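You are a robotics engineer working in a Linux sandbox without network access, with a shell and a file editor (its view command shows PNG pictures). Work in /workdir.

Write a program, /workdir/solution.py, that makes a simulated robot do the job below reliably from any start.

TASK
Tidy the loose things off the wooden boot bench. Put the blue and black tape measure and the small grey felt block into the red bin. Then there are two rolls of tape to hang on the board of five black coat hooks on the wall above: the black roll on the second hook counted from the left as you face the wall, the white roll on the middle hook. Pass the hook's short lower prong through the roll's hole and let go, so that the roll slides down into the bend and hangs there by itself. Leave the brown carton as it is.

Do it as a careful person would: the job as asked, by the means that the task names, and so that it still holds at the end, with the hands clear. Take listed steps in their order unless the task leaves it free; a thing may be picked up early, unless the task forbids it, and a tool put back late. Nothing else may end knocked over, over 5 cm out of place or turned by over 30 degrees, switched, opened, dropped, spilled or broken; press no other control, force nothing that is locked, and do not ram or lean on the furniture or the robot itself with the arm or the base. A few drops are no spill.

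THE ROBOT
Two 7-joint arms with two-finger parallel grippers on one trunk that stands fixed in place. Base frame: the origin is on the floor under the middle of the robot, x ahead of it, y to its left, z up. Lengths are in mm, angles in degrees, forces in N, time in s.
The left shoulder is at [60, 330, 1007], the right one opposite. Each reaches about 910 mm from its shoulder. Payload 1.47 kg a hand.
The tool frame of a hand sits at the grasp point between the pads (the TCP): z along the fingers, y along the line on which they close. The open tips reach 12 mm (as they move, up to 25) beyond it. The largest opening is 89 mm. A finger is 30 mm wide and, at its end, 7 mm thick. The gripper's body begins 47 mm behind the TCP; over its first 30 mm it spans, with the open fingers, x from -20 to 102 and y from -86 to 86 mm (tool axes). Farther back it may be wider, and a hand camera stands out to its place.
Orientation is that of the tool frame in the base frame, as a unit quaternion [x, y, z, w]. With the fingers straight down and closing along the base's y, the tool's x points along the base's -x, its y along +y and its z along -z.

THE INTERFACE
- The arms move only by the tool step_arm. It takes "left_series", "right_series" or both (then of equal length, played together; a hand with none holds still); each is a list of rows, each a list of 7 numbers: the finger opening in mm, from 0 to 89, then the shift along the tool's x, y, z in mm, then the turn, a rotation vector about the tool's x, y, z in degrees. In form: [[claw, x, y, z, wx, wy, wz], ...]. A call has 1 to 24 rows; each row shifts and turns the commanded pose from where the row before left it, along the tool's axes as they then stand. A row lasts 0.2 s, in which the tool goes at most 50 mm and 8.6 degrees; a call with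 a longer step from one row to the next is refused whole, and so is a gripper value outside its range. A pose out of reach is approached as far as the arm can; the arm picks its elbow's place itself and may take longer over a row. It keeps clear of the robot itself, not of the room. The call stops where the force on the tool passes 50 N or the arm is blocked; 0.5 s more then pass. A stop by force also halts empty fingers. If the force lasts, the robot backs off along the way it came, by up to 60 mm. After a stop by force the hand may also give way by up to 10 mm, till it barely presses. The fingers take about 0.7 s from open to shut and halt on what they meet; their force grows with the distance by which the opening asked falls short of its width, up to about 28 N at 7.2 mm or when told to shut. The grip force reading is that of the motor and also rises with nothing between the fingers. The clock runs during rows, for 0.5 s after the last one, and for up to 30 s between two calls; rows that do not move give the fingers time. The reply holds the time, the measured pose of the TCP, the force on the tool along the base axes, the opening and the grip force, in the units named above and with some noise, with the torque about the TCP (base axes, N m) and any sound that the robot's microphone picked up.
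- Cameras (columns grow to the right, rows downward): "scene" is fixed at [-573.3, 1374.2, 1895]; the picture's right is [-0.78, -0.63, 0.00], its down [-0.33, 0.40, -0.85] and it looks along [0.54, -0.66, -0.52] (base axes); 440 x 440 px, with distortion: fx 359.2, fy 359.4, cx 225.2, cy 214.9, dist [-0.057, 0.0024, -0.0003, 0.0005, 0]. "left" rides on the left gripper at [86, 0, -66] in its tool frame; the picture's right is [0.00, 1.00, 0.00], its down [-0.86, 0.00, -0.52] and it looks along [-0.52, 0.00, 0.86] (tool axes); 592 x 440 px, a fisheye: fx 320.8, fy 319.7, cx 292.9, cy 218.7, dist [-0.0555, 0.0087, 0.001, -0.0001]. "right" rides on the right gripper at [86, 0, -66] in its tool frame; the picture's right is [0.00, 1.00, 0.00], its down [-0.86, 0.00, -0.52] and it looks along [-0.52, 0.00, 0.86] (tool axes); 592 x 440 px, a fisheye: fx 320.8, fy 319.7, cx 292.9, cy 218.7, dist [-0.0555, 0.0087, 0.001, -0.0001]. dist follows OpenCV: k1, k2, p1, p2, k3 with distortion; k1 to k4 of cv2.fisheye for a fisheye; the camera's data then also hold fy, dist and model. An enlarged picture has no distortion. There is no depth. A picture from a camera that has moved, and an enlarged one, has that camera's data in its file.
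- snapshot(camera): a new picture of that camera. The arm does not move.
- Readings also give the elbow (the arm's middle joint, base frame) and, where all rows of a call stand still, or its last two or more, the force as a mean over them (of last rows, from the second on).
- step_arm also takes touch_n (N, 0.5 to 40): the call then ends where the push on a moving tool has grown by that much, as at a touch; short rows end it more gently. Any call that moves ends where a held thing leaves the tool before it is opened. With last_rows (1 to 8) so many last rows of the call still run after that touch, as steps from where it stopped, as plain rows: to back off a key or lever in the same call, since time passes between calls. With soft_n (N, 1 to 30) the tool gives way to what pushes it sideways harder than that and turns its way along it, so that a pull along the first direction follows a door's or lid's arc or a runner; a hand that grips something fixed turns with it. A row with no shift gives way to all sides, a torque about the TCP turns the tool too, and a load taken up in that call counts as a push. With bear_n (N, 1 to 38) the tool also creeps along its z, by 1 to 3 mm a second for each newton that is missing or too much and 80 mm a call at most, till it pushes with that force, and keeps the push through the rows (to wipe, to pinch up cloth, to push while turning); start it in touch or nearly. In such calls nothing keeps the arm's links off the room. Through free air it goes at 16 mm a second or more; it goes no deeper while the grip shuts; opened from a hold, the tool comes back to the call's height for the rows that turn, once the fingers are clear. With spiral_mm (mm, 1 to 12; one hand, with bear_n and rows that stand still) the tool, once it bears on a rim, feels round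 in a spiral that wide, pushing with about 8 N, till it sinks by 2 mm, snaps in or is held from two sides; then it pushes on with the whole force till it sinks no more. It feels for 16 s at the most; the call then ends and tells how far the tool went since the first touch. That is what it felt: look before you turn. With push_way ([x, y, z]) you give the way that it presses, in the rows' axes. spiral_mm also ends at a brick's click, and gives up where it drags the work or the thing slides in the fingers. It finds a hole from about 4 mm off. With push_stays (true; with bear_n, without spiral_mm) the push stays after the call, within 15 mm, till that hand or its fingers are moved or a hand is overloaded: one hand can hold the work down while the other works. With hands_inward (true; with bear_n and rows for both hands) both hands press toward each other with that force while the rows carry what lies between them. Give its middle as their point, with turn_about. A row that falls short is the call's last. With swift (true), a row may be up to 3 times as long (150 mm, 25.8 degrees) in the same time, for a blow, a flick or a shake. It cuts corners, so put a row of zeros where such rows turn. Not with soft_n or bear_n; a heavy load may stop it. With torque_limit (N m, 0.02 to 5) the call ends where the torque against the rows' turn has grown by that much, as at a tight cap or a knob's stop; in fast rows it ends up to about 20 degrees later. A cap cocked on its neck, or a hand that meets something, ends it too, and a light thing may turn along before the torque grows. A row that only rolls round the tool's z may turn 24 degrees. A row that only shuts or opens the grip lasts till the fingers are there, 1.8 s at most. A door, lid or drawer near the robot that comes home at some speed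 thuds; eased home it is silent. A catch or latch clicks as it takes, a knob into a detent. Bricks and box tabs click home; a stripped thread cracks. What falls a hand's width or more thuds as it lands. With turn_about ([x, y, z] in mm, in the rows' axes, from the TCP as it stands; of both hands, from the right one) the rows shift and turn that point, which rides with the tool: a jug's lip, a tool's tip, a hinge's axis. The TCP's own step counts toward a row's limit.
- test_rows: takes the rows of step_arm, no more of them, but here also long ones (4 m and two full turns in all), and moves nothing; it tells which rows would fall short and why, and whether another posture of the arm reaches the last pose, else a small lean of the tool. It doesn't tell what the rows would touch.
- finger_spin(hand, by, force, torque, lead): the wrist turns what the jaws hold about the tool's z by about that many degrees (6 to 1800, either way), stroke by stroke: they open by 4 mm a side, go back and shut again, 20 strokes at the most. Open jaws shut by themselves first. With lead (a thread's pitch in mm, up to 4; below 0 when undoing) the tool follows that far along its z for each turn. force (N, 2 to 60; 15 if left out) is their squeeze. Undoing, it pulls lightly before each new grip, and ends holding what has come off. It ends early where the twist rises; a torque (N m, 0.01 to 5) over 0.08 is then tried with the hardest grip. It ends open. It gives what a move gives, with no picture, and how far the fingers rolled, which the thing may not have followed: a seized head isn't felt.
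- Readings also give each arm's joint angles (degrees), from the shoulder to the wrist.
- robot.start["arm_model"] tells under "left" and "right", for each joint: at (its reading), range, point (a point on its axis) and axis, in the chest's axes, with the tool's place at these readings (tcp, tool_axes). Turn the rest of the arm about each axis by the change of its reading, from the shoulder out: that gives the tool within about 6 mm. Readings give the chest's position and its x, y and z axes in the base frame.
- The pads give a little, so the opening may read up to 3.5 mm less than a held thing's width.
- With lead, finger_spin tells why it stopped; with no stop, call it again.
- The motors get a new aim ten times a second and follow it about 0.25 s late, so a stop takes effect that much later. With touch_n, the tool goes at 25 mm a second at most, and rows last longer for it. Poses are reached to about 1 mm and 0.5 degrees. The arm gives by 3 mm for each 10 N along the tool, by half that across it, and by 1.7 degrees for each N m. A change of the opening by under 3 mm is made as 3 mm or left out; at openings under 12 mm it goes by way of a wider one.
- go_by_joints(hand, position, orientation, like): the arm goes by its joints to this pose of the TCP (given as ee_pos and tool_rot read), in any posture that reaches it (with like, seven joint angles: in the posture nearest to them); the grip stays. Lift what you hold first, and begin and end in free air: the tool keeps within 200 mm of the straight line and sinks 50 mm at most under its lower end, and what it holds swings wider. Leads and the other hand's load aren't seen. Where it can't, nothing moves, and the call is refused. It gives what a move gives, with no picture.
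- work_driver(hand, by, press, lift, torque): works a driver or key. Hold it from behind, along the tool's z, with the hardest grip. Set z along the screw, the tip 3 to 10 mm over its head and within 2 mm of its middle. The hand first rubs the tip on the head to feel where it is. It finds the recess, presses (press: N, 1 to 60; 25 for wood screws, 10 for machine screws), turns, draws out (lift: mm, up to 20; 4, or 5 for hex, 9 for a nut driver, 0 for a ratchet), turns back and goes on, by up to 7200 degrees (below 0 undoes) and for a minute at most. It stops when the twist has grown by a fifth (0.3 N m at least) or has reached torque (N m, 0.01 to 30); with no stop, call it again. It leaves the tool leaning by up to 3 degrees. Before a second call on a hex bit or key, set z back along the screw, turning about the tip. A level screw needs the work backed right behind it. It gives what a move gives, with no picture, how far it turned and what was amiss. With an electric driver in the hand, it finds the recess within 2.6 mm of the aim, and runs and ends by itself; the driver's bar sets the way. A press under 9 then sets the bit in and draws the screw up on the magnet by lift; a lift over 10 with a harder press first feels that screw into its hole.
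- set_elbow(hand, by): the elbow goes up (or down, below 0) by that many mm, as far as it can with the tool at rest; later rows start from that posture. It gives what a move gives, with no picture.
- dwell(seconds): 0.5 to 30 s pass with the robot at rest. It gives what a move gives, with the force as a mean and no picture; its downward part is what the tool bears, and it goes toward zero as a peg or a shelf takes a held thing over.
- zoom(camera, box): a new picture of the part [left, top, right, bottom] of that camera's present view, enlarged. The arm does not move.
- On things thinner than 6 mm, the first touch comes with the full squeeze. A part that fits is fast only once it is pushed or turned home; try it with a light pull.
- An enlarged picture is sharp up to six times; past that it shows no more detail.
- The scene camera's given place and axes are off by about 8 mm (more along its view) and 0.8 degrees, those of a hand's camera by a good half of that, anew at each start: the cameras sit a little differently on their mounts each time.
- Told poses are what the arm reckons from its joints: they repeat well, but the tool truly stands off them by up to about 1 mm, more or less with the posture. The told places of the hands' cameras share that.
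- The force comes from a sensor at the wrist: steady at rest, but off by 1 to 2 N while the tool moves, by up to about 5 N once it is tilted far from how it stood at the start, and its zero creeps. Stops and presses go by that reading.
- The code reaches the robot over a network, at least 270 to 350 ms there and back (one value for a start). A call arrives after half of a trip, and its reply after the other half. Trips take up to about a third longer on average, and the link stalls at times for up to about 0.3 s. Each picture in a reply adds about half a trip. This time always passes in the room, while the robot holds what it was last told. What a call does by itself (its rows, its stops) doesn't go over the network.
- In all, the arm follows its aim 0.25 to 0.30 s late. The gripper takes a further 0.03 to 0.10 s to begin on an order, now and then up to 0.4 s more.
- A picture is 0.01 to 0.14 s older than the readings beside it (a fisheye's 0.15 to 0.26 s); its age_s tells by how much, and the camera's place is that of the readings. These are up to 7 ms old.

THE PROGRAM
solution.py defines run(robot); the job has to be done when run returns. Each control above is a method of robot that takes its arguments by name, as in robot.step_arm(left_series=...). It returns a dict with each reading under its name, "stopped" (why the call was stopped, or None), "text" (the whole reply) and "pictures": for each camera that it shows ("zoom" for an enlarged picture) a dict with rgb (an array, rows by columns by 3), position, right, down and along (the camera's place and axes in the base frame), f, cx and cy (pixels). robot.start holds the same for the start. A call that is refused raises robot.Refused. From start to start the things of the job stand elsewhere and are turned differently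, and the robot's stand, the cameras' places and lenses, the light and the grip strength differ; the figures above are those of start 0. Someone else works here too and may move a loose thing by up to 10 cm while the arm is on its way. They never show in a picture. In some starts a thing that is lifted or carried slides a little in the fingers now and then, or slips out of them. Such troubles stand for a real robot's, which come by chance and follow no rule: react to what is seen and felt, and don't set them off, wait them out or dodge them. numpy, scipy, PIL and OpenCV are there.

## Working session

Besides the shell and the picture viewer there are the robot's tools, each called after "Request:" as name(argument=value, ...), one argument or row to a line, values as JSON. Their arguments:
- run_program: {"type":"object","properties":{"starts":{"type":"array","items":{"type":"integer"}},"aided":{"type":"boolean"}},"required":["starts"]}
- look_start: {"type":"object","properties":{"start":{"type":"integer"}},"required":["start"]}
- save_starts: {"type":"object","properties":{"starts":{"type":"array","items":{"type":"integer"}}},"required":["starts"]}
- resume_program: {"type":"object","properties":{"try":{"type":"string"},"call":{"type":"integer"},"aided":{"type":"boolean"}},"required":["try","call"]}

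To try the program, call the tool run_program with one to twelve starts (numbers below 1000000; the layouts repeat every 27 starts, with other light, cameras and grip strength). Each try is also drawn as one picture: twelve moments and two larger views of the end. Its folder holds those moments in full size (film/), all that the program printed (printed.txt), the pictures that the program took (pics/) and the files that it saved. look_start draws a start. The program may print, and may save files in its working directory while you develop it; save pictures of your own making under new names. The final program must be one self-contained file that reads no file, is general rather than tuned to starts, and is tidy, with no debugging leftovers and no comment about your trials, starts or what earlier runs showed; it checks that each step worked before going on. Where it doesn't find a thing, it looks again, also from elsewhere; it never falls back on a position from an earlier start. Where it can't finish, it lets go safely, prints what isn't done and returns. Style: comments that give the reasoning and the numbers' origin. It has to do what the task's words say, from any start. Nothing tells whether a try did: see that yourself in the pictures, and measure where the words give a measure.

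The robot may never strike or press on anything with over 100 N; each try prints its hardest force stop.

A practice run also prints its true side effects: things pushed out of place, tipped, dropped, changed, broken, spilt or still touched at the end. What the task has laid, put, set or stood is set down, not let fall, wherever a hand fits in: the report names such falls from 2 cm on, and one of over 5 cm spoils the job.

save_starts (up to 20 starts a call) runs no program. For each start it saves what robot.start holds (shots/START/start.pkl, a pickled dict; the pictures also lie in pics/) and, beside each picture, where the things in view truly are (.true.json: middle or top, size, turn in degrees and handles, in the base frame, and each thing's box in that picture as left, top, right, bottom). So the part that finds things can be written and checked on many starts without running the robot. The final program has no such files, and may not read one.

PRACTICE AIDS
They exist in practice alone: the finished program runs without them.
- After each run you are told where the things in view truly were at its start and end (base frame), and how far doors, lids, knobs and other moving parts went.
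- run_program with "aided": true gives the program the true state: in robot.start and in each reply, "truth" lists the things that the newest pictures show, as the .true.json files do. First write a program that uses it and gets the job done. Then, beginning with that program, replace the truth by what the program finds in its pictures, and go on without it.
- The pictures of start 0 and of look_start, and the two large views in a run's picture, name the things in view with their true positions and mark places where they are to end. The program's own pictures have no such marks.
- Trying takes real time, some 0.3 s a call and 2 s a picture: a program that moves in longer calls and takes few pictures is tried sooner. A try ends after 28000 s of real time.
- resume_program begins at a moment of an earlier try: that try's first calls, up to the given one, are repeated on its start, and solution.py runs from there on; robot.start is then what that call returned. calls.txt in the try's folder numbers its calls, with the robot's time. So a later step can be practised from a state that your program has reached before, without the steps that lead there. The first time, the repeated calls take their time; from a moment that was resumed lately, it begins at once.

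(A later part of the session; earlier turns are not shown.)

Request:
run_program(
  starts=[16,0,3,5,11,17,23,26],
  aided=true,
)

```text
start 16: the program ran to its end; ended at 479 s after 256 calls; force stops 0; side effects: none; picture: runs/026_start16/film.png
truly, at the start (base frame, mm): tape measure middle [613.0, -96.0, 493.0], turned 179.0 degrees; parts bin middle [539.0, -315.0, 490.0], turned 175.0 degrees; felt block middle [508.0, 219.0, 477.0], turned -178.0 degrees; tape roll middle [540.0, 500.0, 480.0], turned -90.0 degrees; second coat hooks hook top [595.0, 490.0, 1568.0], turned -90.0 degrees; tape roll middle [540.0, 360.0, 480.0], turned -90.0 degrees; third coat hooks hook top [595.0, 350.0, 1568.0], turned -90.0 degrees
truly, at the end (base frame, mm): tape measure middle [531.0, -362.0, 497.0], turned 174.0 degrees; parts bin middle [539.0, -315.0, 490.0], turned 175.0 degrees; felt block middle [529.0, -278.0, 481.0], turned 174.0 degrees; tape roll middle [595.0, 490.0, 1498.0], turned -90.0 degrees; second coat hooks hook top [595.0, 490.0, 1568.0], turned -90.0 degrees; tape roll middle [595.0, 352.0, 1498.0], turned -90.0 degrees; third coat hooks hook top [595.0, 350.0, 1568.0], turned -90.0 degrees
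[79] Setback: the fingers shut to 0 mm on the felt block.
[164] Setback: the felt block slipped out of the fingers.
[479] Done.

start 0: the program ran to its end; ended at 430 s after 236 calls; force stops 0; side effects: none; picture: runs/026_start0/film.png
truly, at the start (base frame, mm): tape measure middle [471.0, 275.0, 493.0], turned 41.0 degrees; parts bin middle [607.0, 82.0, 490.0], turned 5.0 degrees; felt block middle [390.0, 451.0, 477.0], turned -19.0 degrees; tape roll middle [134.0, 700.0, 480.0], turned -45.0 degrees; second coat hooks hook top [180.0, 732.0, 1568.0], turned -45.0 degrees; tape roll middle [233.0, 601.0, 480.0], turned -45.0 degrees; third coat hooks hook top [279.0, 633.0, 1568.0], turned -45.0 degrees
truly, at the end (base frame, mm): tape measure middle [610.0, 35.0, 497.0], turned 64.0 degrees; parts bin middle [607.0, 82.0, 490.0], turned 5.0 degrees; felt block middle [617.0, 118.0, 481.0], turned 65.0 degrees; tape roll middle [181.0, 733.0, 1498.0], turned -45.0 degrees; second coat hooks hook top [180.0, 732.0, 1568.0], turned -45.0 degrees; tape roll middle [279.0, 634.0, 1498.0], turned 40.0 degrees; third coat hooks hook top [279.0, 633.0, 1568.0], turned -45.0 degrees
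[87] Setback: the felt block slipped out of the fingers.
[126] Setback: the felt block slipped out of the fingers.
[430] Done.

start 3: the program ran to its end; ended at 474 s after 255 calls; force stops 0; side effects: none; picture: runs/026_start3/film.png
truly, at the start (base frame, mm): tape measure middle [453.0, -124.0, 493.0], turned 53.0 degrees; parts bin middle [453.0, -433.0, 490.0], turned -118.0 degrees; felt block middle [643.0, -70.0, 477.0], turned -65.0 degrees; tape roll middle [590.0, 350.0, 480.0], turned -90.0 degrees; second coat hooks hook top [645.0, 340.0, 1568.0], turned -90.0 degrees; tape roll middle [590.0, 210.0, 480.0], turned -90.0 degrees; third coat hooks hook top [645.0, 200.0, 1568.0], turned -90.0 degrees
truly, at the end (base frame, mm): tape measure middle [495.0, -455.0, 497.0], turned 47.0 degrees; parts bin middle [453.0, -433.0, 490.0], turned -118.0 degrees; felt block middle [432.0, -422.0, 481.0], turned -73.0 degrees; tape roll middle [646.0, 339.0, 1498.0], turned -90.0 degrees; second coat hooks hook top [645.0, 340.0, 1568.0], turned -90.0 degrees; tape roll middle [645.0, 201.0, 1498.0], turned -90.0 degrees; third coat hooks hook top [645.0, 200.0, 1568.0], turned -90.0 degrees
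[29] Setback: the tape measure slipped out of the fingers.
[123] Setback: the felt block slipped out of the fingers.
[160] Setback: the felt block slipped out of the fingers.
[474] Done.

start 5: the program ran to its end; ended at 378 s after 210 calls; force stops 0; side effects: none; picture: runs/026_start5/film.png
truly, at the start (base frame, mm): tape measure middle [469.0, -155.0, 493.0], turned 111.0 degrees; parts bin middle [472.0, -358.0, 490.0], turned 154.0 degrees; felt block middle [639.0, -221.0, 477.0], turned -153.0 degrees; tape roll middle [590.0, 300.0, 480.0], turned -90.0 degrees; second coat hooks hook top [645.0, 290.0, 1568.0], turned -90.0 degrees; tape roll middle [590.0, 160.0, 480.0], turned -90.0 degrees; third coat hooks hook top [645.0, 150.0, 1568.0], turned -90.0 degrees
truly, at the end (base frame, mm): tape measure middle [451.0, -403.0, 497.0], turned 95.0 degrees; parts bin middle [472.0, -358.0, 490.0], turned 154.0 degrees; felt block middle [503.0, -332.0, 481.0], turned -160.0 degrees; tape roll middle [645.0, 289.0, 1498.0], turned -90.0 degrees; second coat hooks hook top [645.0, 290.0, 1568.0], turned -90.0 degrees; tape roll middle [644.0, 150.0, 1498.0], turned -90.0 degrees; third coat hooks hook top [645.0, 150.0, 1568.0], turned -90.0 degrees
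[378] Done.

start 11: the program ran to its end; ended at 379 s after 213 calls; force stops 0; side effects: none; picture: runs/026_start11/film.png
truly, at the start (base frame, mm): tape measure middle [539.0, 0.0, 493.0], turned 27.0 degrees; parts bin middle [655.0, -384.0, 490.0], turned 98.0 degrees; felt block middle [628.0, 32.0, 477.0], turned 103.0 degrees; tape roll middle [740.0, 400.0, 480.0], turned -90.0 degrees; second coat hooks hook top [795.0, 390.0, 1568.0], turned -90.0 degrees; tape roll middle [740.0, 260.0, 480.0], turned -90.0 degrees; third coat hooks hook top [795.0, 250.0, 1568.0], turned -90.0 degrees
truly, at the end (base frame, mm): tape measure middle [607.0, -389.0, 497.0], turned 24.0 degrees; parts bin middle [655.0, -384.0, 490.0], turned 98.0 degrees; felt block middle [704.0, -375.0, 481.0], turned 99.0 degrees; tape roll middle [793.0, 390.0, 1500.0], turned -97.0 degrees; second coat hooks hook top [795.0, 390.0, 1568.0], turned -90.0 degrees; tape roll middle [794.0, 250.0, 1498.0], turned -90.0 degrees; third coat hooks hook top [795.0, 250.0, 1568.0], turned -90.0 degrees
[71] Setback: the fingers shut to 0 mm on the felt block.
[379] Done.

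start 17: the program ran to its end; ended at 376 s after 206 calls; force stops 0; side effects: none; picture: runs/026_start17/film.png
truly, at the start (base frame, mm): tape measure middle [478.0, -136.0, 493.0], turned -178.0 degrees; parts bin middle [430.0, -550.0, 490.0], turned -30.0 degrees; felt block middle [619.0, -106.0, 477.0], turned 177.0 degrees; tape roll middle [590.0, 150.0, 480.0], turned -90.0 degrees; second coat hooks hook top [645.0, 140.0, 1568.0], turned -90.0 degrees; tape roll middle [590.0, 10.0, 480.0], turned -90.0 degrees; third coat hooks hook top [645.0, 0.0, 1568.0], turned -90.0 degrees
truly, at the end (base frame, mm): tape measure middle [405.0, -593.0, 497.0], turned -150.0 degrees; parts bin middle [430.0, -550.0, 490.0], turned -30.0 degrees; felt block middle [461.0, -527.0, 481.0], turned 180.0 degrees; tape roll middle [644.0, 140.0, 1498.0], turned -90.0 degrees; second coat hooks hook top [645.0, 140.0, 1568.0], turned -90.0 degrees; tape roll middle [644.0, -1.0, 1498.0], turned -90.0 degrees; third coat hooks hook top [645.0, 0.0, 1568.0], turned -90.0 degrees
[376] Done.

start 23: the program ran to its end; ended at 373 s after 201 calls; force stops 0; side effects: none; picture: runs/026_start23/film.png
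truly, at the start (base frame, mm): tape measure middle [458.0, 56.0, 493.0], turned -69.0 degrees; parts bin middle [468.0, -299.0, 490.0], turned 72.0 degrees; felt block middle [396.0, 172.0, 477.0], turned -166.0 degrees; tape roll middle [590.0, 450.0, 480.0], turned -90.0 degrees; second coat hooks hook top [645.0, 440.0, 1568.0], turned -90.0 degrees; tape roll middle [590.0, 310.0, 480.0], turned -90.0 degrees; third coat hooks hook top [645.0, 300.0, 1568.0], turned -90.0 degrees
truly, at the end (base frame, mm): tape measure middle [423.0, -285.0, 497.0], turned -33.0 degrees; parts bin middle [468.0, -299.0, 490.0], turned 72.0 degrees; felt block middle [514.0, -315.0, 481.0], turned 162.0 degrees; tape roll middle [644.0, 440.0, 1498.0], turned -91.0 degrees; second coat hooks hook top [645.0, 440.0, 1568.0], turned -90.0 degrees; tape roll middle [645.0, 301.0, 1498.0], turned -90.0 degrees; third coat hooks hook top [645.0, 300.0, 1568.0], turned -90.0 degrees
[372] Done.

start 26: the program ran to its end; ended at 353 s after 197 calls; force stops 0; side effects: none; picture: runs/026_start26/film.png
truly, at the start (base frame, mm): tape measure middle [710.0, -395.0, 493.0], turned -141.0 degrees; parts bin middle [569.0, -622.0, 490.0], turned 45.0 degrees; felt block middle [526.0, -102.0, 477.0], turned -7.0 degrees; tape roll middle [640.0, 100.0, 480.0], turned -90.0 degrees; second coat hooks hook top [695.0, 90.0, 1568.0], turned -90.0 degrees; tape roll middle [640.0, -40.0, 480.0], turned -90.0 degrees; third coat hooks hook top [695.0, -50.0, 1568.0], turned -90.0 degrees
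truly, at the end (base frame, mm): tape measure middle [604.0, -657.0, 497.0], turned -164.0 degrees; parts bin middle [569.0, -622.0, 490.0], turned 45.0 degrees; felt block middle [542.0, -597.0, 481.0], turned -14.0 degrees; tape roll middle [695.0, 89.0, 1498.0], turned -90.0 degrees; second coat hooks hook top [695.0, 90.0, 1568.0], turned -90.0 degrees; tape roll middle [694.0, -50.0, 1498.0], turned -88.0 degrees; third coat hooks hook top [695.0, -50.0, 1568.0], turned -90.0 degrees
[353] Done.
```

```bash
cd /workdir && grep -h "hangs\|thread" runs/026_*/log.txt | cut -c1-230; grep "track off\|DRIVE\|STOPPED\|SOUND\|refused\|SEARCH\|travel .* False" runs/026_*/log.txt | cut -c6-200; grep -B7 -A8 "shut to 0" runs/026_start11/log.txt runs/026_start16/log.txt -h | cut -c1-200
```

```text
[302s c155] thread True [-37. -40. -30. 100.  20.  38. -37.] 20 -28/0.3:[-0.7,-0.1,0.2] -23/0.2:[-1.7,0.6,-0.1] 10/-0.8:[1.6,-0.6,3.0]
[311s c161] hangs black roll True sup 1.0 [ 1.   0.2  2.8  0.2 -0.4  0. ]
[409s c226] thread True [-51. -48.   0. 112.  13.  33. -12.] 20 -31/1.0:[-0.2,-0.7,0.0] -29/0.2:[-0.5,-0.6,0.2] -24/0.1:[-0.5,-0.6,0.2] -20/0.2:[2.4,-0.1,0.7] -18/0.3:[-0.3,-0.5,0.5] -11/0.6:[-0.4,-0.8,0.3] -6/1.1:[-0.7,-0.6,0.2] 
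[418s c232] hangs white roll True sup 1.0 [-0.   0.8  1.9  0.2  1.1  0. ]
[253s c135] thread True [ 141.  -30. -133.   57.  -30.   -1.    9.] 21 -31/0.3:[0.5,-0.3,-0.8] -24/0.2:[1.2,-0.4,0.7] -23/0.7:[1.5,-0.5,0.3] -23/0.7:[1.5,-0.4,0.4] 8/2.9:[1.0,0.2,2.4]
[265s c143] hangs black roll True sup 0.99 [ 0.6 -1.6  5.7 -4.4  2.7 -0. ]
[356s c201] thread True [ 39.  28. -45.  58.  12.  -1.   8.] 18 8/-0.4:[-0.1,0.3,3.4]
[368s c209] hangs white roll True sup 0.92 [-1.   0.   3.   0.2  2.   0. ]
[345s c170] thread True [ -4. -13. -19.  86.  44.  30. -47.] 20 -14/-0.2:[-0.5,-0.1,-0.8] -6/-0.5:[0.6,0.3,-0.8] -6/1.0:[-0.4,0.0,-0.7] -1/0.4:[-0.3,0.0,-0.8] 8/0.4:[0.2,-0.3,0.7] 8/2.1:[-2.2,-0.8,3.8]
[354s c176] hangs black roll True sup 1.0 [-0.  -0.2  4.3  0.   1.   0. ]
[458s c246] thread True [ 10. -19.  -5.  88.  -7.  36.   6.] 20 -18/0.0:[0.0,0.7,0.4] 1/-0.5:[0.9,1.0,0.3] 6/-0.2:[0.8,-0.0,-0.5] 9/1.4:[-0.9,-0.1,2.9]
[468s c252] hangs white roll True sup 0.99 [-0.5  2.3  1.5  0.   1.4  0. ]
[245s c125] thread True [-31. -12.  40.  86. -28.  20.  35.] 18 8/0.6:[1.2,-0.8,2.6]
[253s c131] hangs black roll True sup 1.0 [ 0.8 -0.4  5.2  0.5  1.   0. ]
[353s c194] thread True [  98.   34. -101.   69.    9.   28.   23.] 18 4/0.3:[0.0,-0.2,0.7] 8/-0.5:[0.4,-0.1,0.7] 8/-0.1:[0.4,-0.3,1.1]
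[361s c200] hangs white roll True sup 0.97 [-0.7 -0.4  2.4 -0.5  2.4  0. ]
[243s c126] thread True [-132.   17.  127.   88.    7.   15.  -21.] 19 8/0.9:[0.7,-0.3,3.8]
[253s c132] hangs black roll True sup 1.0 [-0.2 -0.4  4.6 -0.9  1.7  0. ]
[350s c190] thread True [-54. -20.  50.  91.  30.  14. -14.] 19 8/1.3:[0.5,-0.3,3.2]
[360s c196] hangs white roll True sup 0.97 [-0.8  0.8  1.1 -0.1  0.9 -0. ]
[217s c117] thread True [  84.   38. -102.   69.   43.   26.   -2.] 18 -16/-0.1:[-0.8,-0.1,-0.1] -1/0.2:[-0.9,0.1,0.1] 8/0.8:[0.7,-0.7,2.5]
[226s c123] hangs black roll True sup 1.0 [-0.2 -1.1  3.7 -0.3  0.7  0. ]
[329s c185] thread True [ 83.  36. -96.  64.  26.  27.  11.] 19 10/0.2:[0.9,1.1,3.6]
[339s c191] hangs white roll True sup 0.93 [-1.2 -0.1  2.3  1.2  2.5 -0. ]
[336s c172] thread True [ 35. -14. -34.  88. -10.  20.   2.] 20 -6/0.6:[-0.2,0.2,0.9] 2/-0.9:[0.7,-0.6,0.8] 9/1.8:[0.6,0.4,3.4]
[345s c178] hangs black roll True sup 1.0 [ 0.1 -0.4  4.4  0.1  0.3  0. ]
[439s c238] thread True [ 107.   29. -115.   79.   31.   29.   -1.] 19 -14/-0.1:[1.5,0.7,0.0] 8/0.6:[1.0,-0.3,2.2]
[449s c244] hangs white roll True sup 0.97 [-1.4  1.   1.8 -0.1  2.1 -0. ]
[234s c126] thread True [-12. -14.  10.  94.   6.  12.  -4.] 19 -19/-0.2:[0.9,0.2,0.3] -15/0.3:[1.4,0.7,-0.3] 8/1.6:[1.3,0.6,3.2]
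[243s c132] hangs black roll True sup 1.0 [-0.6 -1.4  3.3 -0.3  1.2  0. ]
[342s c193] thread True [ 102.   36. -112.   79.   34.   24.    2.] 19 10/0.5:[1.4,-0.5,3.5]
[351s c199] hangs white roll True sup 0.98 [-2.2 -0.2  2.4 -0.3  2.3 -0. ]
026_start0/log.txt:   STOPPED step_arm stopped in row 6 (left hand): the held thing left the tool; the commanded pose is now the measured one
026_start0/log.txt:   SOUND heard: thud
026_start0/log.txt:[87s c37] SEARCH felt block
026_start0/log.txt:   STOPPED step_arm stopped in row 10 (left hand): the held thing left the tool; the commanded pose is now the measured one
026_start0/log.txt:[126s c54] SEARCH felt block
026_start11/log.txt:[73s c34] SEARCH felt block
026_start16/log.txt:[81s c37] SEARCH felt block
026_start16/log.txt:   STOPPED step_arm stopped in row 6 (right hand): the held thing left the tool; the commanded pose is now the measured one
026_start16/log.txt:   SOUND heard: thud
026_start16/log.txt:[164s c70] SEARCH felt block
026_start26/log.txt:[132s c60] DRIVE cut short left calls 2 [  86.  -27.  -45.   95.    9.  102. -111.] goal [ 72.  79. -47. 100. 116.  21. -49.]
026_start26/log.txt:[345s c193] DRIVE cut short right calls 2 [109.  22. -74. 100.  -2.  35. -35.] goal [  85.  -50.  -33.   97.  -30.  124. -135.]
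026_start3/log.txt:   STOPPED step_arm stopped in row 4 (right hand): the held thing left the tool; the commanded pose is now the measured one
026_start3/log.txt:   SOUND heard: thud
026_start3/log.txt:[29s c13] SEARCH tape measure
026_start3/log.txt:   STOPPED step_arm stopped in row 9 (right hand): the held thing left the tool; the commanded pose is now the measured one
026_start3/log.txt:   SOUND heard: thud
026_start3/log.txt:[123s c59] SEARCH felt block
026_start3/log.txt:   STOPPED step_arm stopped in row 7 (right hand): the held thing left the tool; the commanded pose is now the measured one
026_start3/log.txt:[160s c74] SEARCH felt block
026_start3/log.txt:[461s c249] DRIVE cut short left calls 5 [ 134.   10. -116.   97.   42.  102.  -75.] goal [  99.  -57.  -32.   96.  -36.  131. -125.]
026_start5/log.txt:[363s c204] DRIVE cut short left calls 5 [ 126.    9. -110.  103.   25.  104.  -74.] goal [  99.  -57.  -32.   96.  -36.  131. -125.]
[33s c15] look#4 wall 853.2 0.1  red bin:[-2.   0.9]/0
[43s c19] feel True off [ 0.   0.6 12.1] F [-0.1  0.1 -2.7]
[46s c22] look#5 wall 853.2 0.1  red bin:[1.1 2.1]/1 tape measure:[-2.   0.8]/-1
[46s c22] plan felt block right at [625.1  33.3 486.7] lean 20 yaw 13 open 89.0 cost 37 held [-7.7 -0.  25.6] tests 0 cpu 9
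[55s c25] travel right True [625.  33. 602.] calls 3 [ 58.  73. -26.  81.  48.  16.  -5.] margin 86 links 241@15 hand 83 slack 45 cpu 0.2
[57s c27] look#6 wall 850.8 0.1  white roll:[-0.9  2.3]/0 felt block:[-1.1  1.8]/0
[68s c31] feel False off [ 1.1 -0.5 -0.6] F [0. 0. 0.]
Setback: the fingers shut to 0 mm on the felt block.
[73s c34] SEARCH felt block
[76s c36] travel right True [621.  34. 720.] calls 2 [ 74.  62. -42.  96.  47.  15.  14.] margin 102 links 280@15 hand 160 slack 56 cpu 0.1
[76s c37] look#7 wall 850.7 0.1  white roll:[-0.9  2.3]/0 felt block:[-1.7  2.7]/-0
[76s c37] plan felt block right at [692.2   8.2 487.8] lean 30 yaw 13 open 89.0 cost 43 held [-12.1  -0.   25.2] tests 0 cpu 14
[83s c39] travel right True [692.   8. 603.] calls 2 [ 48.  78. -20.  74.  44.   5.  -8.] margin 71 links 207@15 hand 84 slack 40 cpu 0.1
[83s c40] look#8 wall 851.7 0.1  white roll:[-1.   2.7]/0 felt block:[-1.1  2.3]/0
[94s c44] feel False off [-0.8 -0.3 -0.1] F [-0.2  0.  -0.4]
[99s c46] taken, width 69.9 [ 48.  78. -21.  73.  44.   6.  -8.]
--
[33s c17] look#4 wall 653.2 -0.0  red bin:[ 1.4 -0.2]/-1
[45s c23] feel True off [-0.6  0.4 12.1] F [-0.1  0.  -2.5]
[48s c26] look#5 wall 653.2 -0.0  red bin:[ 2.  -0.1]/-1 tape measure:[ 1.6 -0. ]/1
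[48s c26] plan felt block right at [505.6 218.1 487.8] lean 30 yaw 93 open 89.0 cost 43 held [-12.1   0.   25.2] tests 0 cpu 10
[64s c30] travel right True [506. 218. 603.] calls 4 [ 42.  74.  10.  70.  40.  21. -86.] margin 64 links 92@14 hand 60 slack 44 cpu 1.1
[65s c32] look#6 wall 652.0 -0.0  white roll:[-0.2  2.1]/0 felt block:[-0.4  1.2]/0
[75s c34] feel False off [ 0.3  0.1 -0.7] F [-0.3 -0.1  0.2]
Setback: the fingers shut to 0 mm on the felt block.
[81s c37] SEARCH felt block
[89s c40] travel right True [ 327. -330. 1230.] calls 3 [  39.  -34.  -20.  100.  -12.  112. -162.] margin 30 links 45@6 hand 167 slack 13 cpu 0.8
[99s c45] travel left True [422. 220. 720.] calls 8 [ 102.  -80. -107.  158. -134.   72.   90.] margin 59 links 277@12 hand 159 slack 23 cpu 1.2
[99s c46] look#7 wall 650.5 0.1  white roll:[-1.8  0.3]/0 felt block:[-2.9 -0.6]/1
[99s c46] plan felt block right at [405.6 259.9 490.8] lean 20 yaw -178 open 72 cost 22 held [-2.1  0.  33.6] tests 0 cpu 23
[119s c51] travel left True [ 327.  330. 1229.] calls 4 [  97.  -56.  -32.   96.  -35.  130. -126.] margin 58 links 175@14 hand 166 slack 48 cpu 1.0
[127s c54] travel right True [406. 260. 606.] calls 7 [ 61.  71.   3.  69. -36.  35. -91.] margin 62 links 245@1 hand 89 slack 47 cpu 1.7
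[127s c55] look#8 wall 646.8 0.1  black roll:[-1.3 -3.9]/0 white roll:[-1.8  0.3]/0 felt block:[-1.4 -0.8]/-0
```

View /workdir/runs/026_start11/film.png

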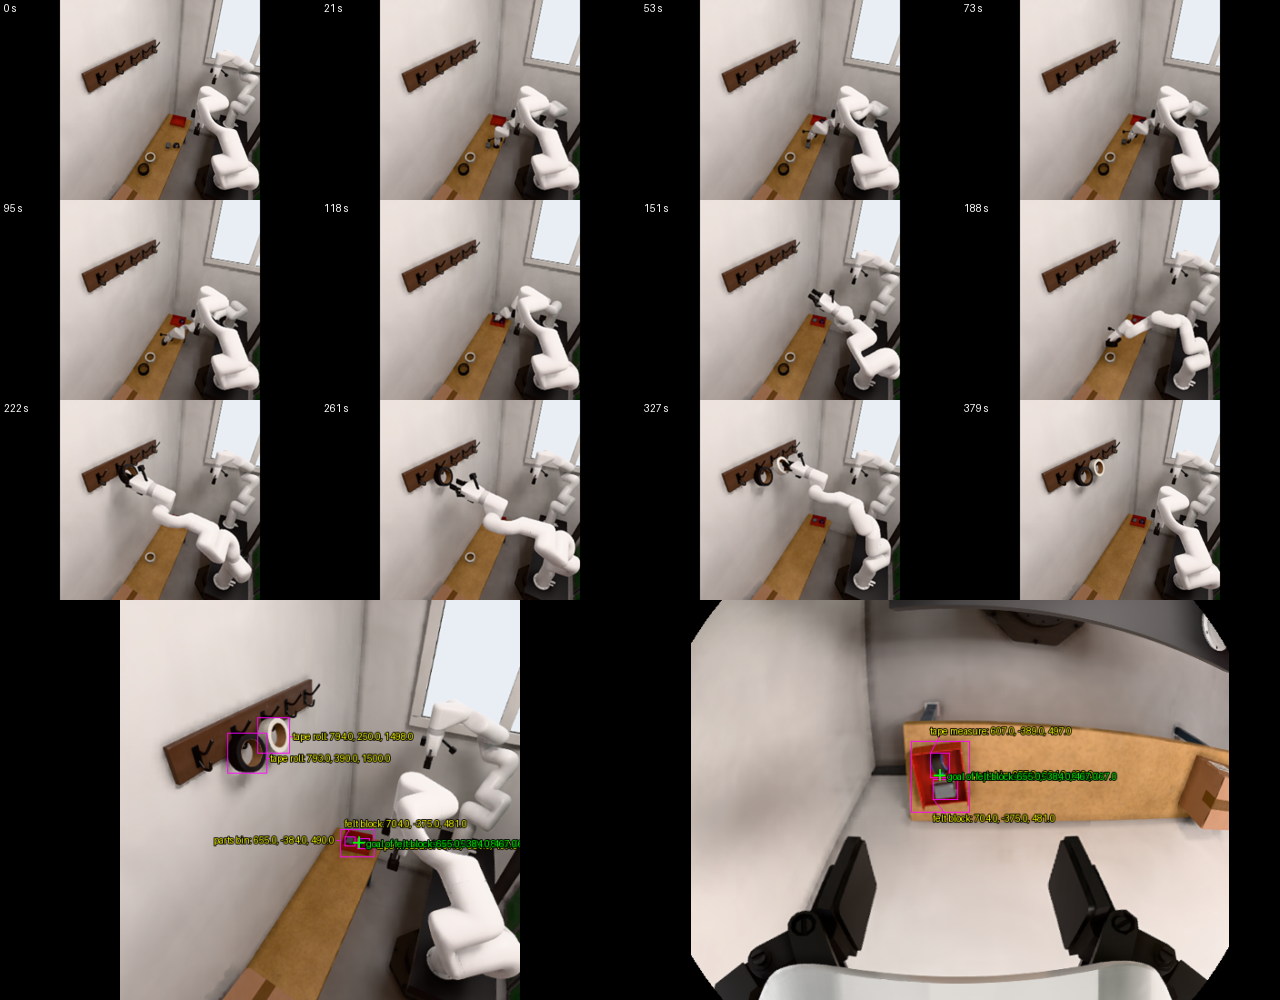

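Request:
run_program(
  starts=[55,56,58,60,61,62,63,64,66,67,68,72],
)

```text
start 55: the program ran to its end; ended at 377 s after 196 calls; force stops 0; side effects: none; picture: runs/027_start55/film.png
truly, at the start (base frame, mm): tape measure middle [421.0, -97.0, 493.0], turned -38.0 degrees; parts bin middle [477.0, -421.0, 490.0], turned -112.0 degrees; felt block middle [459.0, 41.0, 477.0], turned 88.0 degrees; tape roll middle [590.0, 250.0, 480.0], turned -90.0 degrees; second coat hooks hook top [645.0, 240.0, 1568.0], turned -90.0 degrees; tape roll middle [590.0, 110.0, 480.0], turned -90.0 degrees; third coat hooks hook top [645.0, 100.0, 1568.0], turned -90.0 degrees
truly, at the end (base frame, mm): tape measure middle [519.0, -437.0, 497.0], turned -37.0 degrees; parts bin middle [477.0, -421.0, 490.0], turned -112.0 degrees; felt block middle [437.0, -421.0, 481.0], turned 38.0 degrees; tape roll middle [644.0, 240.0, 1498.0], turned -91.0 degrees; second coat hooks hook top [645.0, 240.0, 1568.0], turned -90.0 degrees; tape roll middle [646.0, 100.0, 1498.0], turned -90.0 degrees; third coat hooks hook top [645.0, 100.0, 1568.0], turned -90.0 degrees
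[377] Done.

start 56: the program ran to its end; ended at 471 s after 260 calls; force stops 0; side effects: none; picture: runs/027_start56/film.png
truly, at the start (base frame, mm): tape measure middle [500.0, -44.0, 493.0], turned -3.0 degrees; parts bin middle [532.0, -429.0, 490.0], turned 72.0 degrees; felt block middle [506.0, -167.0, 477.0], turned -104.0 degrees; tape roll middle [590.0, 350.0, 480.0], turned -90.0 degrees; second coat hooks hook top [645.0, 340.0, 1568.0], turned -90.0 degrees; tape roll middle [590.0, 210.0, 480.0], turned -90.0 degrees; third coat hooks hook top [645.0, 200.0, 1568.0], turned -90.0 degrees
truly, at the end (base frame, mm): tape measure middle [581.0, -445.0, 497.0], turned -3.0 degrees; parts bin middle [532.0, -429.0, 490.0], turned 72.0 degrees; felt block middle [499.0, -419.0, 481.0], turned -138.0 degrees; tape roll middle [645.0, 339.0, 1498.0], turned -90.0 degrees; second coat hooks hook top [645.0, 340.0, 1568.0], turned -90.0 degrees; tape roll middle [646.0, 200.0, 1498.0], turned -90.0 degrees; third coat hooks hook top [645.0, 200.0, 1568.0], turned -90.0 degrees
[108] Setback: the felt block did not come to stand where it should.
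[160] Setback: the felt block did not come to stand where it should.
[471] Done.

start 58: the program ran to its end; ended at 441 s after 242 calls; force stops 0; side effects: none; picture: runs/027_start58/film.png
truly, at the start (base frame, mm): tape measure middle [368.0, -155.0, 493.0], turned 113.0 degrees; parts bin middle [468.0, -409.0, 490.0], turned -62.0 degrees; felt block middle [372.0, 31.0, 477.0], turned -96.0 degrees; tape roll middle [540.0, 400.0, 480.0], turned -90.0 degrees; second coat hooks hook top [595.0, 390.0, 1568.0], turned -90.0 degrees; tape roll middle [540.0, 260.0, 480.0], turned -90.0 degrees; third coat hooks hook top [595.0, 250.0, 1568.0], turned -90.0 degrees
truly, at the end (base frame, mm): tape measure middle [426.0, -430.0, 497.0], turned 118.0 degrees; parts bin middle [468.0, -409.0, 490.0], turned -62.0 degrees; felt block middle [502.0, -395.0, 481.0], turned -122.0 degrees; tape roll middle [595.0, 389.0, 1498.0], turned -90.0 degrees; second coat hooks hook top [595.0, 390.0, 1568.0], turned -90.0 degrees; tape roll middle [595.0, 250.0, 1498.0], turned -90.0 degrees; third coat hooks hook top [595.0, 250.0, 1568.0], turned -90.0 degrees
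[32] Setback: the tape measure slipped out of the fingers.
[63] Setback: the tape measure slipped out of the fingers.
[137] Setback: the felt block slipped out of the fingers.
[441] Done.

start 60: the program ran to its end; ended at 365 s after 209 calls; force stops 0; side effects: none; picture: runs/027_start60/film.png
truly, at the start (base frame, mm): tape measure middle [569.0, -140.0, 493.0], turned 77.0 degrees; parts bin middle [554.0, -419.0, 490.0], turned 111.0 degrees; felt block middle [573.0, 96.0, 477.0], turned -82.0 degrees; tape roll middle [590.0, 350.0, 480.0], turned -90.0 degrees; second coat hooks hook top [645.0, 340.0, 1568.0], turned -90.0 degrees; tape roll middle [590.0, 210.0, 480.0], turned -90.0 degrees; third coat hooks hook top [645.0, 200.0, 1568.0], turned -90.0 degrees
truly, at the end (base frame, mm): tape measure middle [507.0, -438.0, 497.0], turned 67.0 degrees; parts bin middle [554.0, -419.0, 490.0], turned 111.0 degrees; felt block middle [597.0, -431.0, 481.0], turned -83.0 degrees; tape roll middle [646.0, 340.0, 1498.0], turned -90.0 degrees; second coat hooks hook top [645.0, 340.0, 1568.0], turned -90.0 degrees; tape roll middle [645.0, 200.0, 1498.0], turned -90.0 degrees; third coat hooks hook top [645.0, 200.0, 1568.0], turned -90.0 degrees
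[24] Setback: the tape measure slipped out of the fingers.
[365] Done.

start 61: the program ran to its end; ended at 331 s after 199 calls; force stops 0; side effects: none; picture: runs/027_start61/film.png
truly, at the start (base frame, mm): tape measure middle [596.0, -107.0, 493.0], turned -70.0 degrees; parts bin middle [577.0, -345.0, 490.0], turned -86.0 degrees; felt block middle [422.0, -43.0, 477.0], turned -113.0 degrees; tape roll middle [590.0, 400.0, 480.0], turned -90.0 degrees; second coat hooks hook top [645.0, 390.0, 1568.0], turned -90.0 degrees; tape roll middle [590.0, 260.0, 480.0], turned -90.0 degrees; third coat hooks hook top [645.0, 250.0, 1568.0], turned -90.0 degrees
truly, at the end (base frame, mm): tape measure middle [625.0, -342.0, 497.0], turned -71.0 degrees; parts bin middle [577.0, -345.0, 490.0], turned -86.0 degrees; felt block middle [555.0, -349.0, 481.0], turned -130.0 degrees; tape roll middle [644.0, 390.0, 1498.0], turned -90.0 degrees; second coat hooks hook top [645.0, 390.0, 1568.0], turned -90.0 degrees; tape roll middle [646.0, 250.0, 1498.0], turned -90.0 degrees; third coat hooks hook top [645.0, 250.0, 1568.0], turned -90.0 degrees
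[331] Done.

start 62: the program ran to its end; ended at 335 s after 192 calls; force stops 0; side effects: none; picture: runs/027_start62/film.png
truly, at the start (base frame, mm): tape measure middle [406.0, -22.0, 493.0], turned -68.0 degrees; parts bin middle [562.0, -342.0, 490.0], turned -38.0 degrees; felt block middle [566.0, 75.0, 477.0], turned -93.0 degrees; tape roll middle [590.0, 350.0, 480.0], turned -90.0 degrees; second coat hooks hook top [645.0, 340.0, 1568.0], turned -90.0 degrees; tape roll middle [590.0, 210.0, 480.0], turned -90.0 degrees; third coat hooks hook top [645.0, 200.0, 1568.0], turned -90.0 degrees
truly, at the end (base frame, mm): tape measure middle [532.0, -380.0, 497.0], turned -98.0 degrees; parts bin middle [562.0, -342.0, 490.0], turned -38.0 degrees; felt block middle [586.0, -312.0, 481.0], turned -127.0 degrees; tape roll middle [644.0, 340.0, 1498.0], turned -90.0 degrees; second coat hooks hook top [645.0, 340.0, 1568.0], turned -90.0 degrees; tape roll middle [645.0, 200.0, 1498.0], turned -90.0 degrees; third coat hooks hook top [645.0, 200.0, 1568.0], turned -90.0 degrees
[335] Done.

start 63: the program ran to its end; ended at 313 s after 184 calls; force stops 0; side effects: none; picture: runs/027_start63/film.png
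truly, at the start (base frame, mm): tape measure middle [479.0, -248.0, 493.0], turned -160.0 degrees; parts bin middle [539.0, -449.0, 490.0], turned -24.0 degrees; felt block middle [603.0, 24.0, 477.0], turned 141.0 degrees; tape roll middle [540.0, 300.0, 480.0], turned -90.0 degrees; second coat hooks hook top [595.0, 290.0, 1568.0], turned -90.0 degrees; tape roll middle [540.0, 160.0, 480.0], turned -90.0 degrees; third coat hooks hook top [595.0, 150.0, 1568.0], turned -90.0 degrees
truly, at the end (base frame, mm): tape measure middle [520.0, -493.0, 497.0], turned -144.0 degrees; parts bin middle [539.0, -449.0, 490.0], turned -24.0 degrees; felt block middle [549.0, -426.0, 481.0], turned 126.0 degrees; tape roll middle [596.0, 290.0, 1498.0], turned -90.0 degrees; second coat hooks hook top [595.0, 290.0, 1568.0], turned -90.0 degrees; tape roll middle [595.0, 150.0, 1498.0], turned -91.0 degrees; third coat hooks hook top [595.0, 150.0, 1568.0], turned -90.0 degrees
[313] Done.

start 64: the program ran to its end; ended at 344 s after 197 calls; force stops 0; side effects: none; picture: runs/027_start64/film.png
truly, at the start (base frame, mm): tape measure middle [371.0, 73.0, 493.0], turned 4.0 degrees; parts bin middle [617.0, -106.0, 490.0], turned 177.0 degrees; felt block middle [538.0, 76.0, 477.0], turned 158.0 degrees; tape roll middle [590.0, 400.0, 480.0], turned -90.0 degrees; second coat hooks hook top [645.0, 390.0, 1568.0], turned -90.0 degrees; tape roll middle [590.0, 260.0, 480.0], turned -90.0 degrees; third coat hooks hook top [645.0, 250.0, 1568.0], turned -90.0 degrees
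truly, at the end (base frame, mm): tape measure middle [600.0, -156.0, 497.0], turned 56.0 degrees; parts bin middle [617.0, -106.0, 490.0], turned 177.0 degrees; felt block middle [604.0, -68.0, 481.0], turned 131.0 degrees; tape roll middle [644.0, 390.0, 1498.0], turned -90.0 degrees; second coat hooks hook top [645.0, 390.0, 1568.0], turned -90.0 degrees; tape roll middle [645.0, 250.0, 1498.0], turned -90.0 degrees; third coat hooks hook top [645.0, 250.0, 1568.0], turned -90.0 degrees
[344] Done.

start 66: the program ran to its end; ended at 337 s after 191 calls; force stops 0; side effects: none; picture: runs/027_start66/film.png
truly, at the start (base frame, mm): tape measure middle [607.0, 320.0, 493.0], turned -75.0 degrees; parts bin middle [509.0, 65.0, 490.0], turned 35.0 degrees; felt block middle [390.0, 519.0, 477.0], turned 139.0 degrees; tape roll middle [134.0, 700.0, 480.0], turned -45.0 degrees; second coat hooks hook top [180.0, 732.0, 1568.0], turned -45.0 degrees; tape roll middle [233.0, 601.0, 480.0], turned -45.0 degrees; third coat hooks hook top [279.0, 633.0, 1568.0], turned -45.0 degrees
truly, at the end (base frame, mm): tape measure middle [542.0, 19.0, 497.0], turned -145.0 degrees; parts bin middle [509.0, 65.0, 490.0], turned 35.0 degrees; felt block middle [471.0, 67.0, 481.0], turned 125.0 degrees; tape roll middle [179.0, 731.0, 1498.0], turned -45.0 degrees; second coat hooks hook top [180.0, 732.0, 1568.0], turned -45.0 degrees; tape roll middle [279.0, 633.0, 1498.0], turned 42.0 degrees; third coat hooks hook top [279.0, 633.0, 1568.0], turned -45.0 degrees
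[337] Done.

start 67: the program ran to its end; ended at 367 s after 204 calls; force stops 0; side effects: none; picture: runs/027_start67/film.png
truly, at the start (base frame, mm): tape measure middle [611.0, -118.0, 493.0], turned 175.0 degrees; parts bin middle [629.0, -390.0, 490.0], turned 169.0 degrees; felt block middle [479.0, 142.0, 477.0], turned -96.0 degrees; tape roll middle [640.0, 400.0, 480.0], turned -90.0 degrees; second coat hooks hook top [695.0, 390.0, 1568.0], turned -90.0 degrees; tape roll middle [640.0, 260.0, 480.0], turned -90.0 degrees; third coat hooks hook top [695.0, 250.0, 1568.0], turned -90.0 degrees
truly, at the end (base frame, mm): tape measure middle [620.0, -438.0, 497.0], turned 169.0 degrees; parts bin middle [629.0, -390.0, 490.0], turned 169.0 degrees; felt block middle [633.0, -377.0, 481.0], turned -101.0 degrees; tape roll middle [695.0, 390.0, 1498.0], turned -90.0 degrees; second coat hooks hook top [695.0, 390.0, 1568.0], turned -90.0 degrees; tape roll middle [695.0, 250.0, 1498.0], turned -90.0 degrees; third coat hooks hook top [695.0, 250.0, 1568.0], turned -90.0 degrees
[76] Setback: the felt block slipped out of the fingers.
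[367] Done.

start 68: the program ran to its end; ended at 345 s after 197 calls; force stops 0; side effects: none; picture: runs/027_start68/film.png
truly, at the start (base frame, mm): tape measure middle [586.0, -117.0, 493.0], turned -154.0 degrees; parts bin middle [517.0, -292.0, 490.0], turned 3.0 degrees; felt block middle [455.0, 122.0, 477.0], turned 27.0 degrees; tape roll middle [640.0, 400.0, 480.0], turned -90.0 degrees; second coat hooks hook top [695.0, 390.0, 1568.0], turned -90.0 degrees; tape roll middle [640.0, 260.0, 480.0], turned -90.0 degrees; third coat hooks hook top [695.0, 250.0, 1568.0], turned -90.0 degrees
truly, at the end (base frame, mm): tape measure middle [519.0, -341.0, 497.0], turned -177.0 degrees; parts bin middle [517.0, -292.0, 490.0], turned 3.0 degrees; felt block middle [517.0, -266.0, 481.0], turned 47.0 degrees; tape roll middle [696.0, 390.0, 1498.0], turned -90.0 degrees; second coat hooks hook top [695.0, 390.0, 1568.0], turned -90.0 degrees; tape roll middle [695.0, 251.0, 1498.0], turned -90.0 degrees; third coat hooks hook top [695.0, 250.0, 1568.0], turned -90.0 degrees
[65] Setback: the hand touched something on its way down to the felt block.
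[345] Done.

start 72: the program ran to its end; ended at 369 s after 211 calls; force stops 0; side effects: none; picture: runs/027_start72/film.png
truly, at the start (base frame, mm): tape measure middle [533.0, -201.0, 493.0], turned 119.0 degrees; parts bin middle [529.0, -380.0, 490.0], turned 161.0 degrees; felt block middle [462.0, -53.0, 477.0], turned -158.0 degrees; tape roll middle [540.0, 300.0, 480.0], turned -90.0 degrees; second coat hooks hook top [595.0, 290.0, 1568.0], turned -90.0 degrees; tape roll middle [540.0, 160.0, 480.0], turned -90.0 degrees; third coat hooks hook top [595.0, 150.0, 1568.0], turned -90.0 degrees
truly, at the end (base frame, mm): tape measure middle [512.0, -427.0, 497.0], turned 101.0 degrees; parts bin middle [529.0, -380.0, 490.0], turned 161.0 degrees; felt block middle [540.0, -344.0, 481.0], turned -139.0 degrees; tape roll middle [596.0, 290.0, 1498.0], turned -90.0 degrees; second coat hooks hook top [595.0, 290.0, 1568.0], turned -90.0 degrees; tape roll middle [596.0, 150.0, 1498.0], turned -90.0 degrees; third coat hooks hook top [595.0, 150.0, 1568.0], turned -90.0 degrees
[64] Setback: the fingers shut to 0 mm on the felt block.
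[368] Done.
```

```bash
cd /workdir; cut -c1-190 runs/027_start56/log.txt | sed -n 10,62p; grep -B6 -A8 "touched some" runs/027_start68/log.txt | cut -c1-190
```

```text
[44s c20] look#4 wall 699.6 0.0  red bin@[ 533. -429.  460.] felt block@[ 504. -166.  460.]
[57s c26] feel True off [-0.7  0.2 11.8] F [ 0.1  0.  -2.7]
[60s c29] look#5 wall 699.4 0.0  red bin@[ 527. -427.  460.] tape measure@[ 581. -443.  464.] felt block@[ 504. -166.  460.]
[60s c29] plan felt block right at [ 504.3 -166.1  482.3] lean 0 yaw 166 open 89.0 cost 25 held [ 0.   0.  22.3] tests 0 cpu 17
[77s c31] travel right True [ 504. -166.  597.] calls 2 [  -5.   52.   21.  116.  -52.   21. -109.] margin 113 links 147@14 hand 79 slack 65 cpu 0.2
[78s c33] look#6 wall 698.9 0.1  red bin@[ 527. -427.  460.] felt block@[ 504. -166.  460.]
[88s c36] feel False off [-0.5 -0.4  0.7] F [0.1 0.1 0.1]
[92s c38] taken, width 69.9 [  -6.   52.   21.  116.  -52.   21. -108.]
[92s c39] look#7 wall 698.0 0.1  red bin@[ 527. -427.  460.]
[99s c41] travel right True [ 527. -427.  601.] calls 2 [ -37.   52.   20.  116.  -50.   21. -139.] margin 99 links 124@14 hand 57 slack 36 cpu 0.2
[99s c42] look#8 wall 698.9 0.1  red bin@[ 531. -428.  460.]
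[108s c47] feel True off [ 0.7  0.7 74.7] F [-0.1  0.2 -0.4]
Setback: the felt block did not come to stand where it should.
[109s c49] look#9 wall 699.0 0.1  red bin@[ 532. -429.  460.]
[113s c51] travel right True [ 559. -270.  597.] calls 2 [ -17.   55.   20.  110.  -45.   23. -112.] margin 77 links 92@14 hand 64 slack 63 cpu 0.1
[113s c52] look#10 wall 698.7 0.1  red bin@[ 532. -429.  460.]
[124s c57] feel True off [ 0.6 -0.1 12.6] F [0.  0.1 0. ]
[128s c59] plan felt block right at [ 552.6 -266.5  482.3] lean 0 yaw 150 open 89.0 cost 32 held [-7.5  0.  22.3] tests 0 cpu 21
[132s c62] look#11 wall 699.0 0.1  red bin@[ 532. -430.  460.] tape measure@[ 613. -509.  460.] felt block@[ 560. -271.  460.]
[142s c66] feel False off [-0.3  0.  -0.1] F [-0.2  0.3  0. ]
[147s c68] taken, width 69.9 [ -17.   54.   20.  112.  -46.   23. -110.]
[147s c69] look#12 wall 699.0 0.1  red bin@[ 532. -430.  460.]
[151s c71] travel right True [ 529. -423.  601.] calls 2 [ -30.   50.   15.  117.  -39.   18. -101.] margin 105 links 121@14 hand 57 slack 64 cpu 0.1
[151s c72] look#13 wall 699.4 0.1  red bin@[ 532. -429.  460.]
[160s c77] feel True off [ 0.2 -0.2 77.4] F [-0.2  0.2  0.3]
Setback: the felt block did not come to stand where it should.
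[162s c79] look#14 wall 700.2 0.1  red bin@[ 532. -429.  460.] tape measure@[ 583. -447.  464.]
[168s c82] travel right True [ 596. -293.  597.] calls 3 [-10.  55.  13. 104. -27.  24. -67.] margin 42 links 57@14 hand 19 slack 63 cpu 0.1
[168s c83] look#15 wall 700.7 0.1 
[180s c88] feel True off [ 0.1  0.7 12.3] F [0.3 0.1 0.1]
[183s c90] plan felt block right at [ 596.1 -300.9  484.8] lean 10 yaw 90 open 89.0 cost 31 held [-3.6  0.  24.6] tests 0 cpu 25
[187s c93] look#16 wall 701.2 0.0  red bin@[ 532. -429.  460.] felt block@[ 596. -300.  460.]
[198s c97] feel False off [-0.6 -0.8  0.2] F [ 0.  -0.1  0.1]
[203s c99] taken, width 69.9 [-23.  58.  22. 105. -24.  23. -78.]
[203s c100] look#17 wall 701.1 0.0 
[208s c103] travel right True [ 502. -404.  604.] calls 3 [ -43.   52.   26.  119.  -35.   24. -108.] margin 100 links 127@7 hand 36 slack 62 cpu 0.1
[208s c104] look#18 wall 699.0 0.1  red bin@[ 532. -429.  460.]
[220s c110] feel True off [ 1.  -1.1 12.7] F [0.3 0.1 0.1]
[224s c113] look#19 wall 699.3 0.1  red bin@[ 532. -429.  460.] tape measure@[ 584. -449.  464.] felt block@[ 497. -417.  464.]
[246s c120] travel right True [ 327. -330. 1229.] calls 7 [  61.  -40.  -28.   99.  -20.  116. -151.] margin 63 links 156@6 hand 212 slack 24 cpu 4.7
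[256s c124] travel left True [ 369.  220. 1380.] calls 11 [ 23. -46.  22. 150.  56. -53. -43.] margin 69 links 370@15 hand 209 slack 31 cpu 5.1
[256s c125] rack [100. 100.  99. 100.  98.] moved [3.6 0.2 4.8]
[256s c125] plan black roll left at [586.9 391.4 492.8] lean 30 yaw 0 open 50.0 cost 0 held [-14.2  43.   29.7] tests 0 cpu 35
[268s c129] travel left True [587. 391. 608.] calls 3 [-11.  56.   1. 125.  -9. -31.  -2.] margin 88 links 163@15 hand 42 slack 56 cpu 1.2
[268s c130] look#21 wall 703.1 0.1  black roll@[590. 352. 460.] white roll@[590. 211. 460.]
[278s c134] feel False off [-0.3 -0.3  1. ] F [0.5 0.4 0. ]
[282s c136] taken, width 24.9 [-12.  56.   1. 125.  -9. -31.  -2.]
[292s c139] travel left True [ 498.  385. 1500.] calls 3 [  4. -35.  -8. 111.   8.  16. -12.] margin 112 links 247@15 hand 33 slack 70 cpu 1.2
[292s c140] grip#22 held [-3.9 41.1 12.7] axis 29.7 sup 0.62
[292s c140] rack [98. 97. 98. 64.  0.] moved [-0.6 -0.5 -0.7]
[297s c144] grip#23 held [-3.2 41.9 12.9] axis 29.7 sup 0.65
[297s c144] rack [93. 32. 86.  1.  0.] moved [-0.3 -0.2  0.4]
[304s c149] feel False off [-0.4 -0.3 -0.5] F [ 0.1  0.4 -1.7]
[48s c24] look#5 wall 752.4 -0.0  red bin@[ 515. -291.  460.] tape measure@[ 511. -341.  464.]
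[48s c24] plan felt block right at [465.8 125.2 486.7] lean 0 yaw 25 open 72 cost 10 held [-10.5  -0.   26.7] tests 0 cpu 8
[56s c26] travel right True [466. 125. 602.] calls 2 [ 66.  66. -21.  83.  34.  37.   4.] margin 91 links 238@14 hand 84 slack 52 cpu 0.2
[57s c28] look#6 wall 752.4 -0.0  felt block@[453. 123. 460.]
[57s c28] plan felt block right at [453.3 122.5 486.7] lean 0 yaw 27 open 72 cost 0 held [ 0.  -0.  26.7] tests 0 cpu 9
[65s c30] feel True off [-0.1  0.3 26.8] F [-0.3  0.   0.6]
Setback: the hand touched something on its way down to the felt block.
[66s c31] SEARCH felt block
[70s c33] travel right True [523. 122. 720.] calls 2 [ 89.  61. -44. 100.  34.  17.  36.] margin 97 links 280@15 hand 160 slack 57 cpu 0.1
[71s c35] look#7 wall 751.8 -0.1  white roll@[639. 264. 460.] felt block@[432.  70. 460.]
[71s c35] plan felt block right at [433.8  70.8 489.1] lean 10 yaw 26 open 72 cost 6 held [ 3.6 -0.  29. ] tests 0 cpu 10
[78s c38] travel right True [434.  71. 604.] calls 2 [ 63.  61. -20.  91.  32.  44.   0.] margin 96 links 230@14 hand 86 slack 57 cpu 0.1
[78s c39] look#8 wall 751.8 -0.1  red bin@[ 515. -291.  460.] felt block@[433.  68. 460.]
[89s c43] feel False off [-0.6 -0.7  0.2] F [ 0.  -0.2  0.1]
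[94s c45] taken, width 50.0 [ 63.  60. -19.  92.  31.  44.   0.]
```

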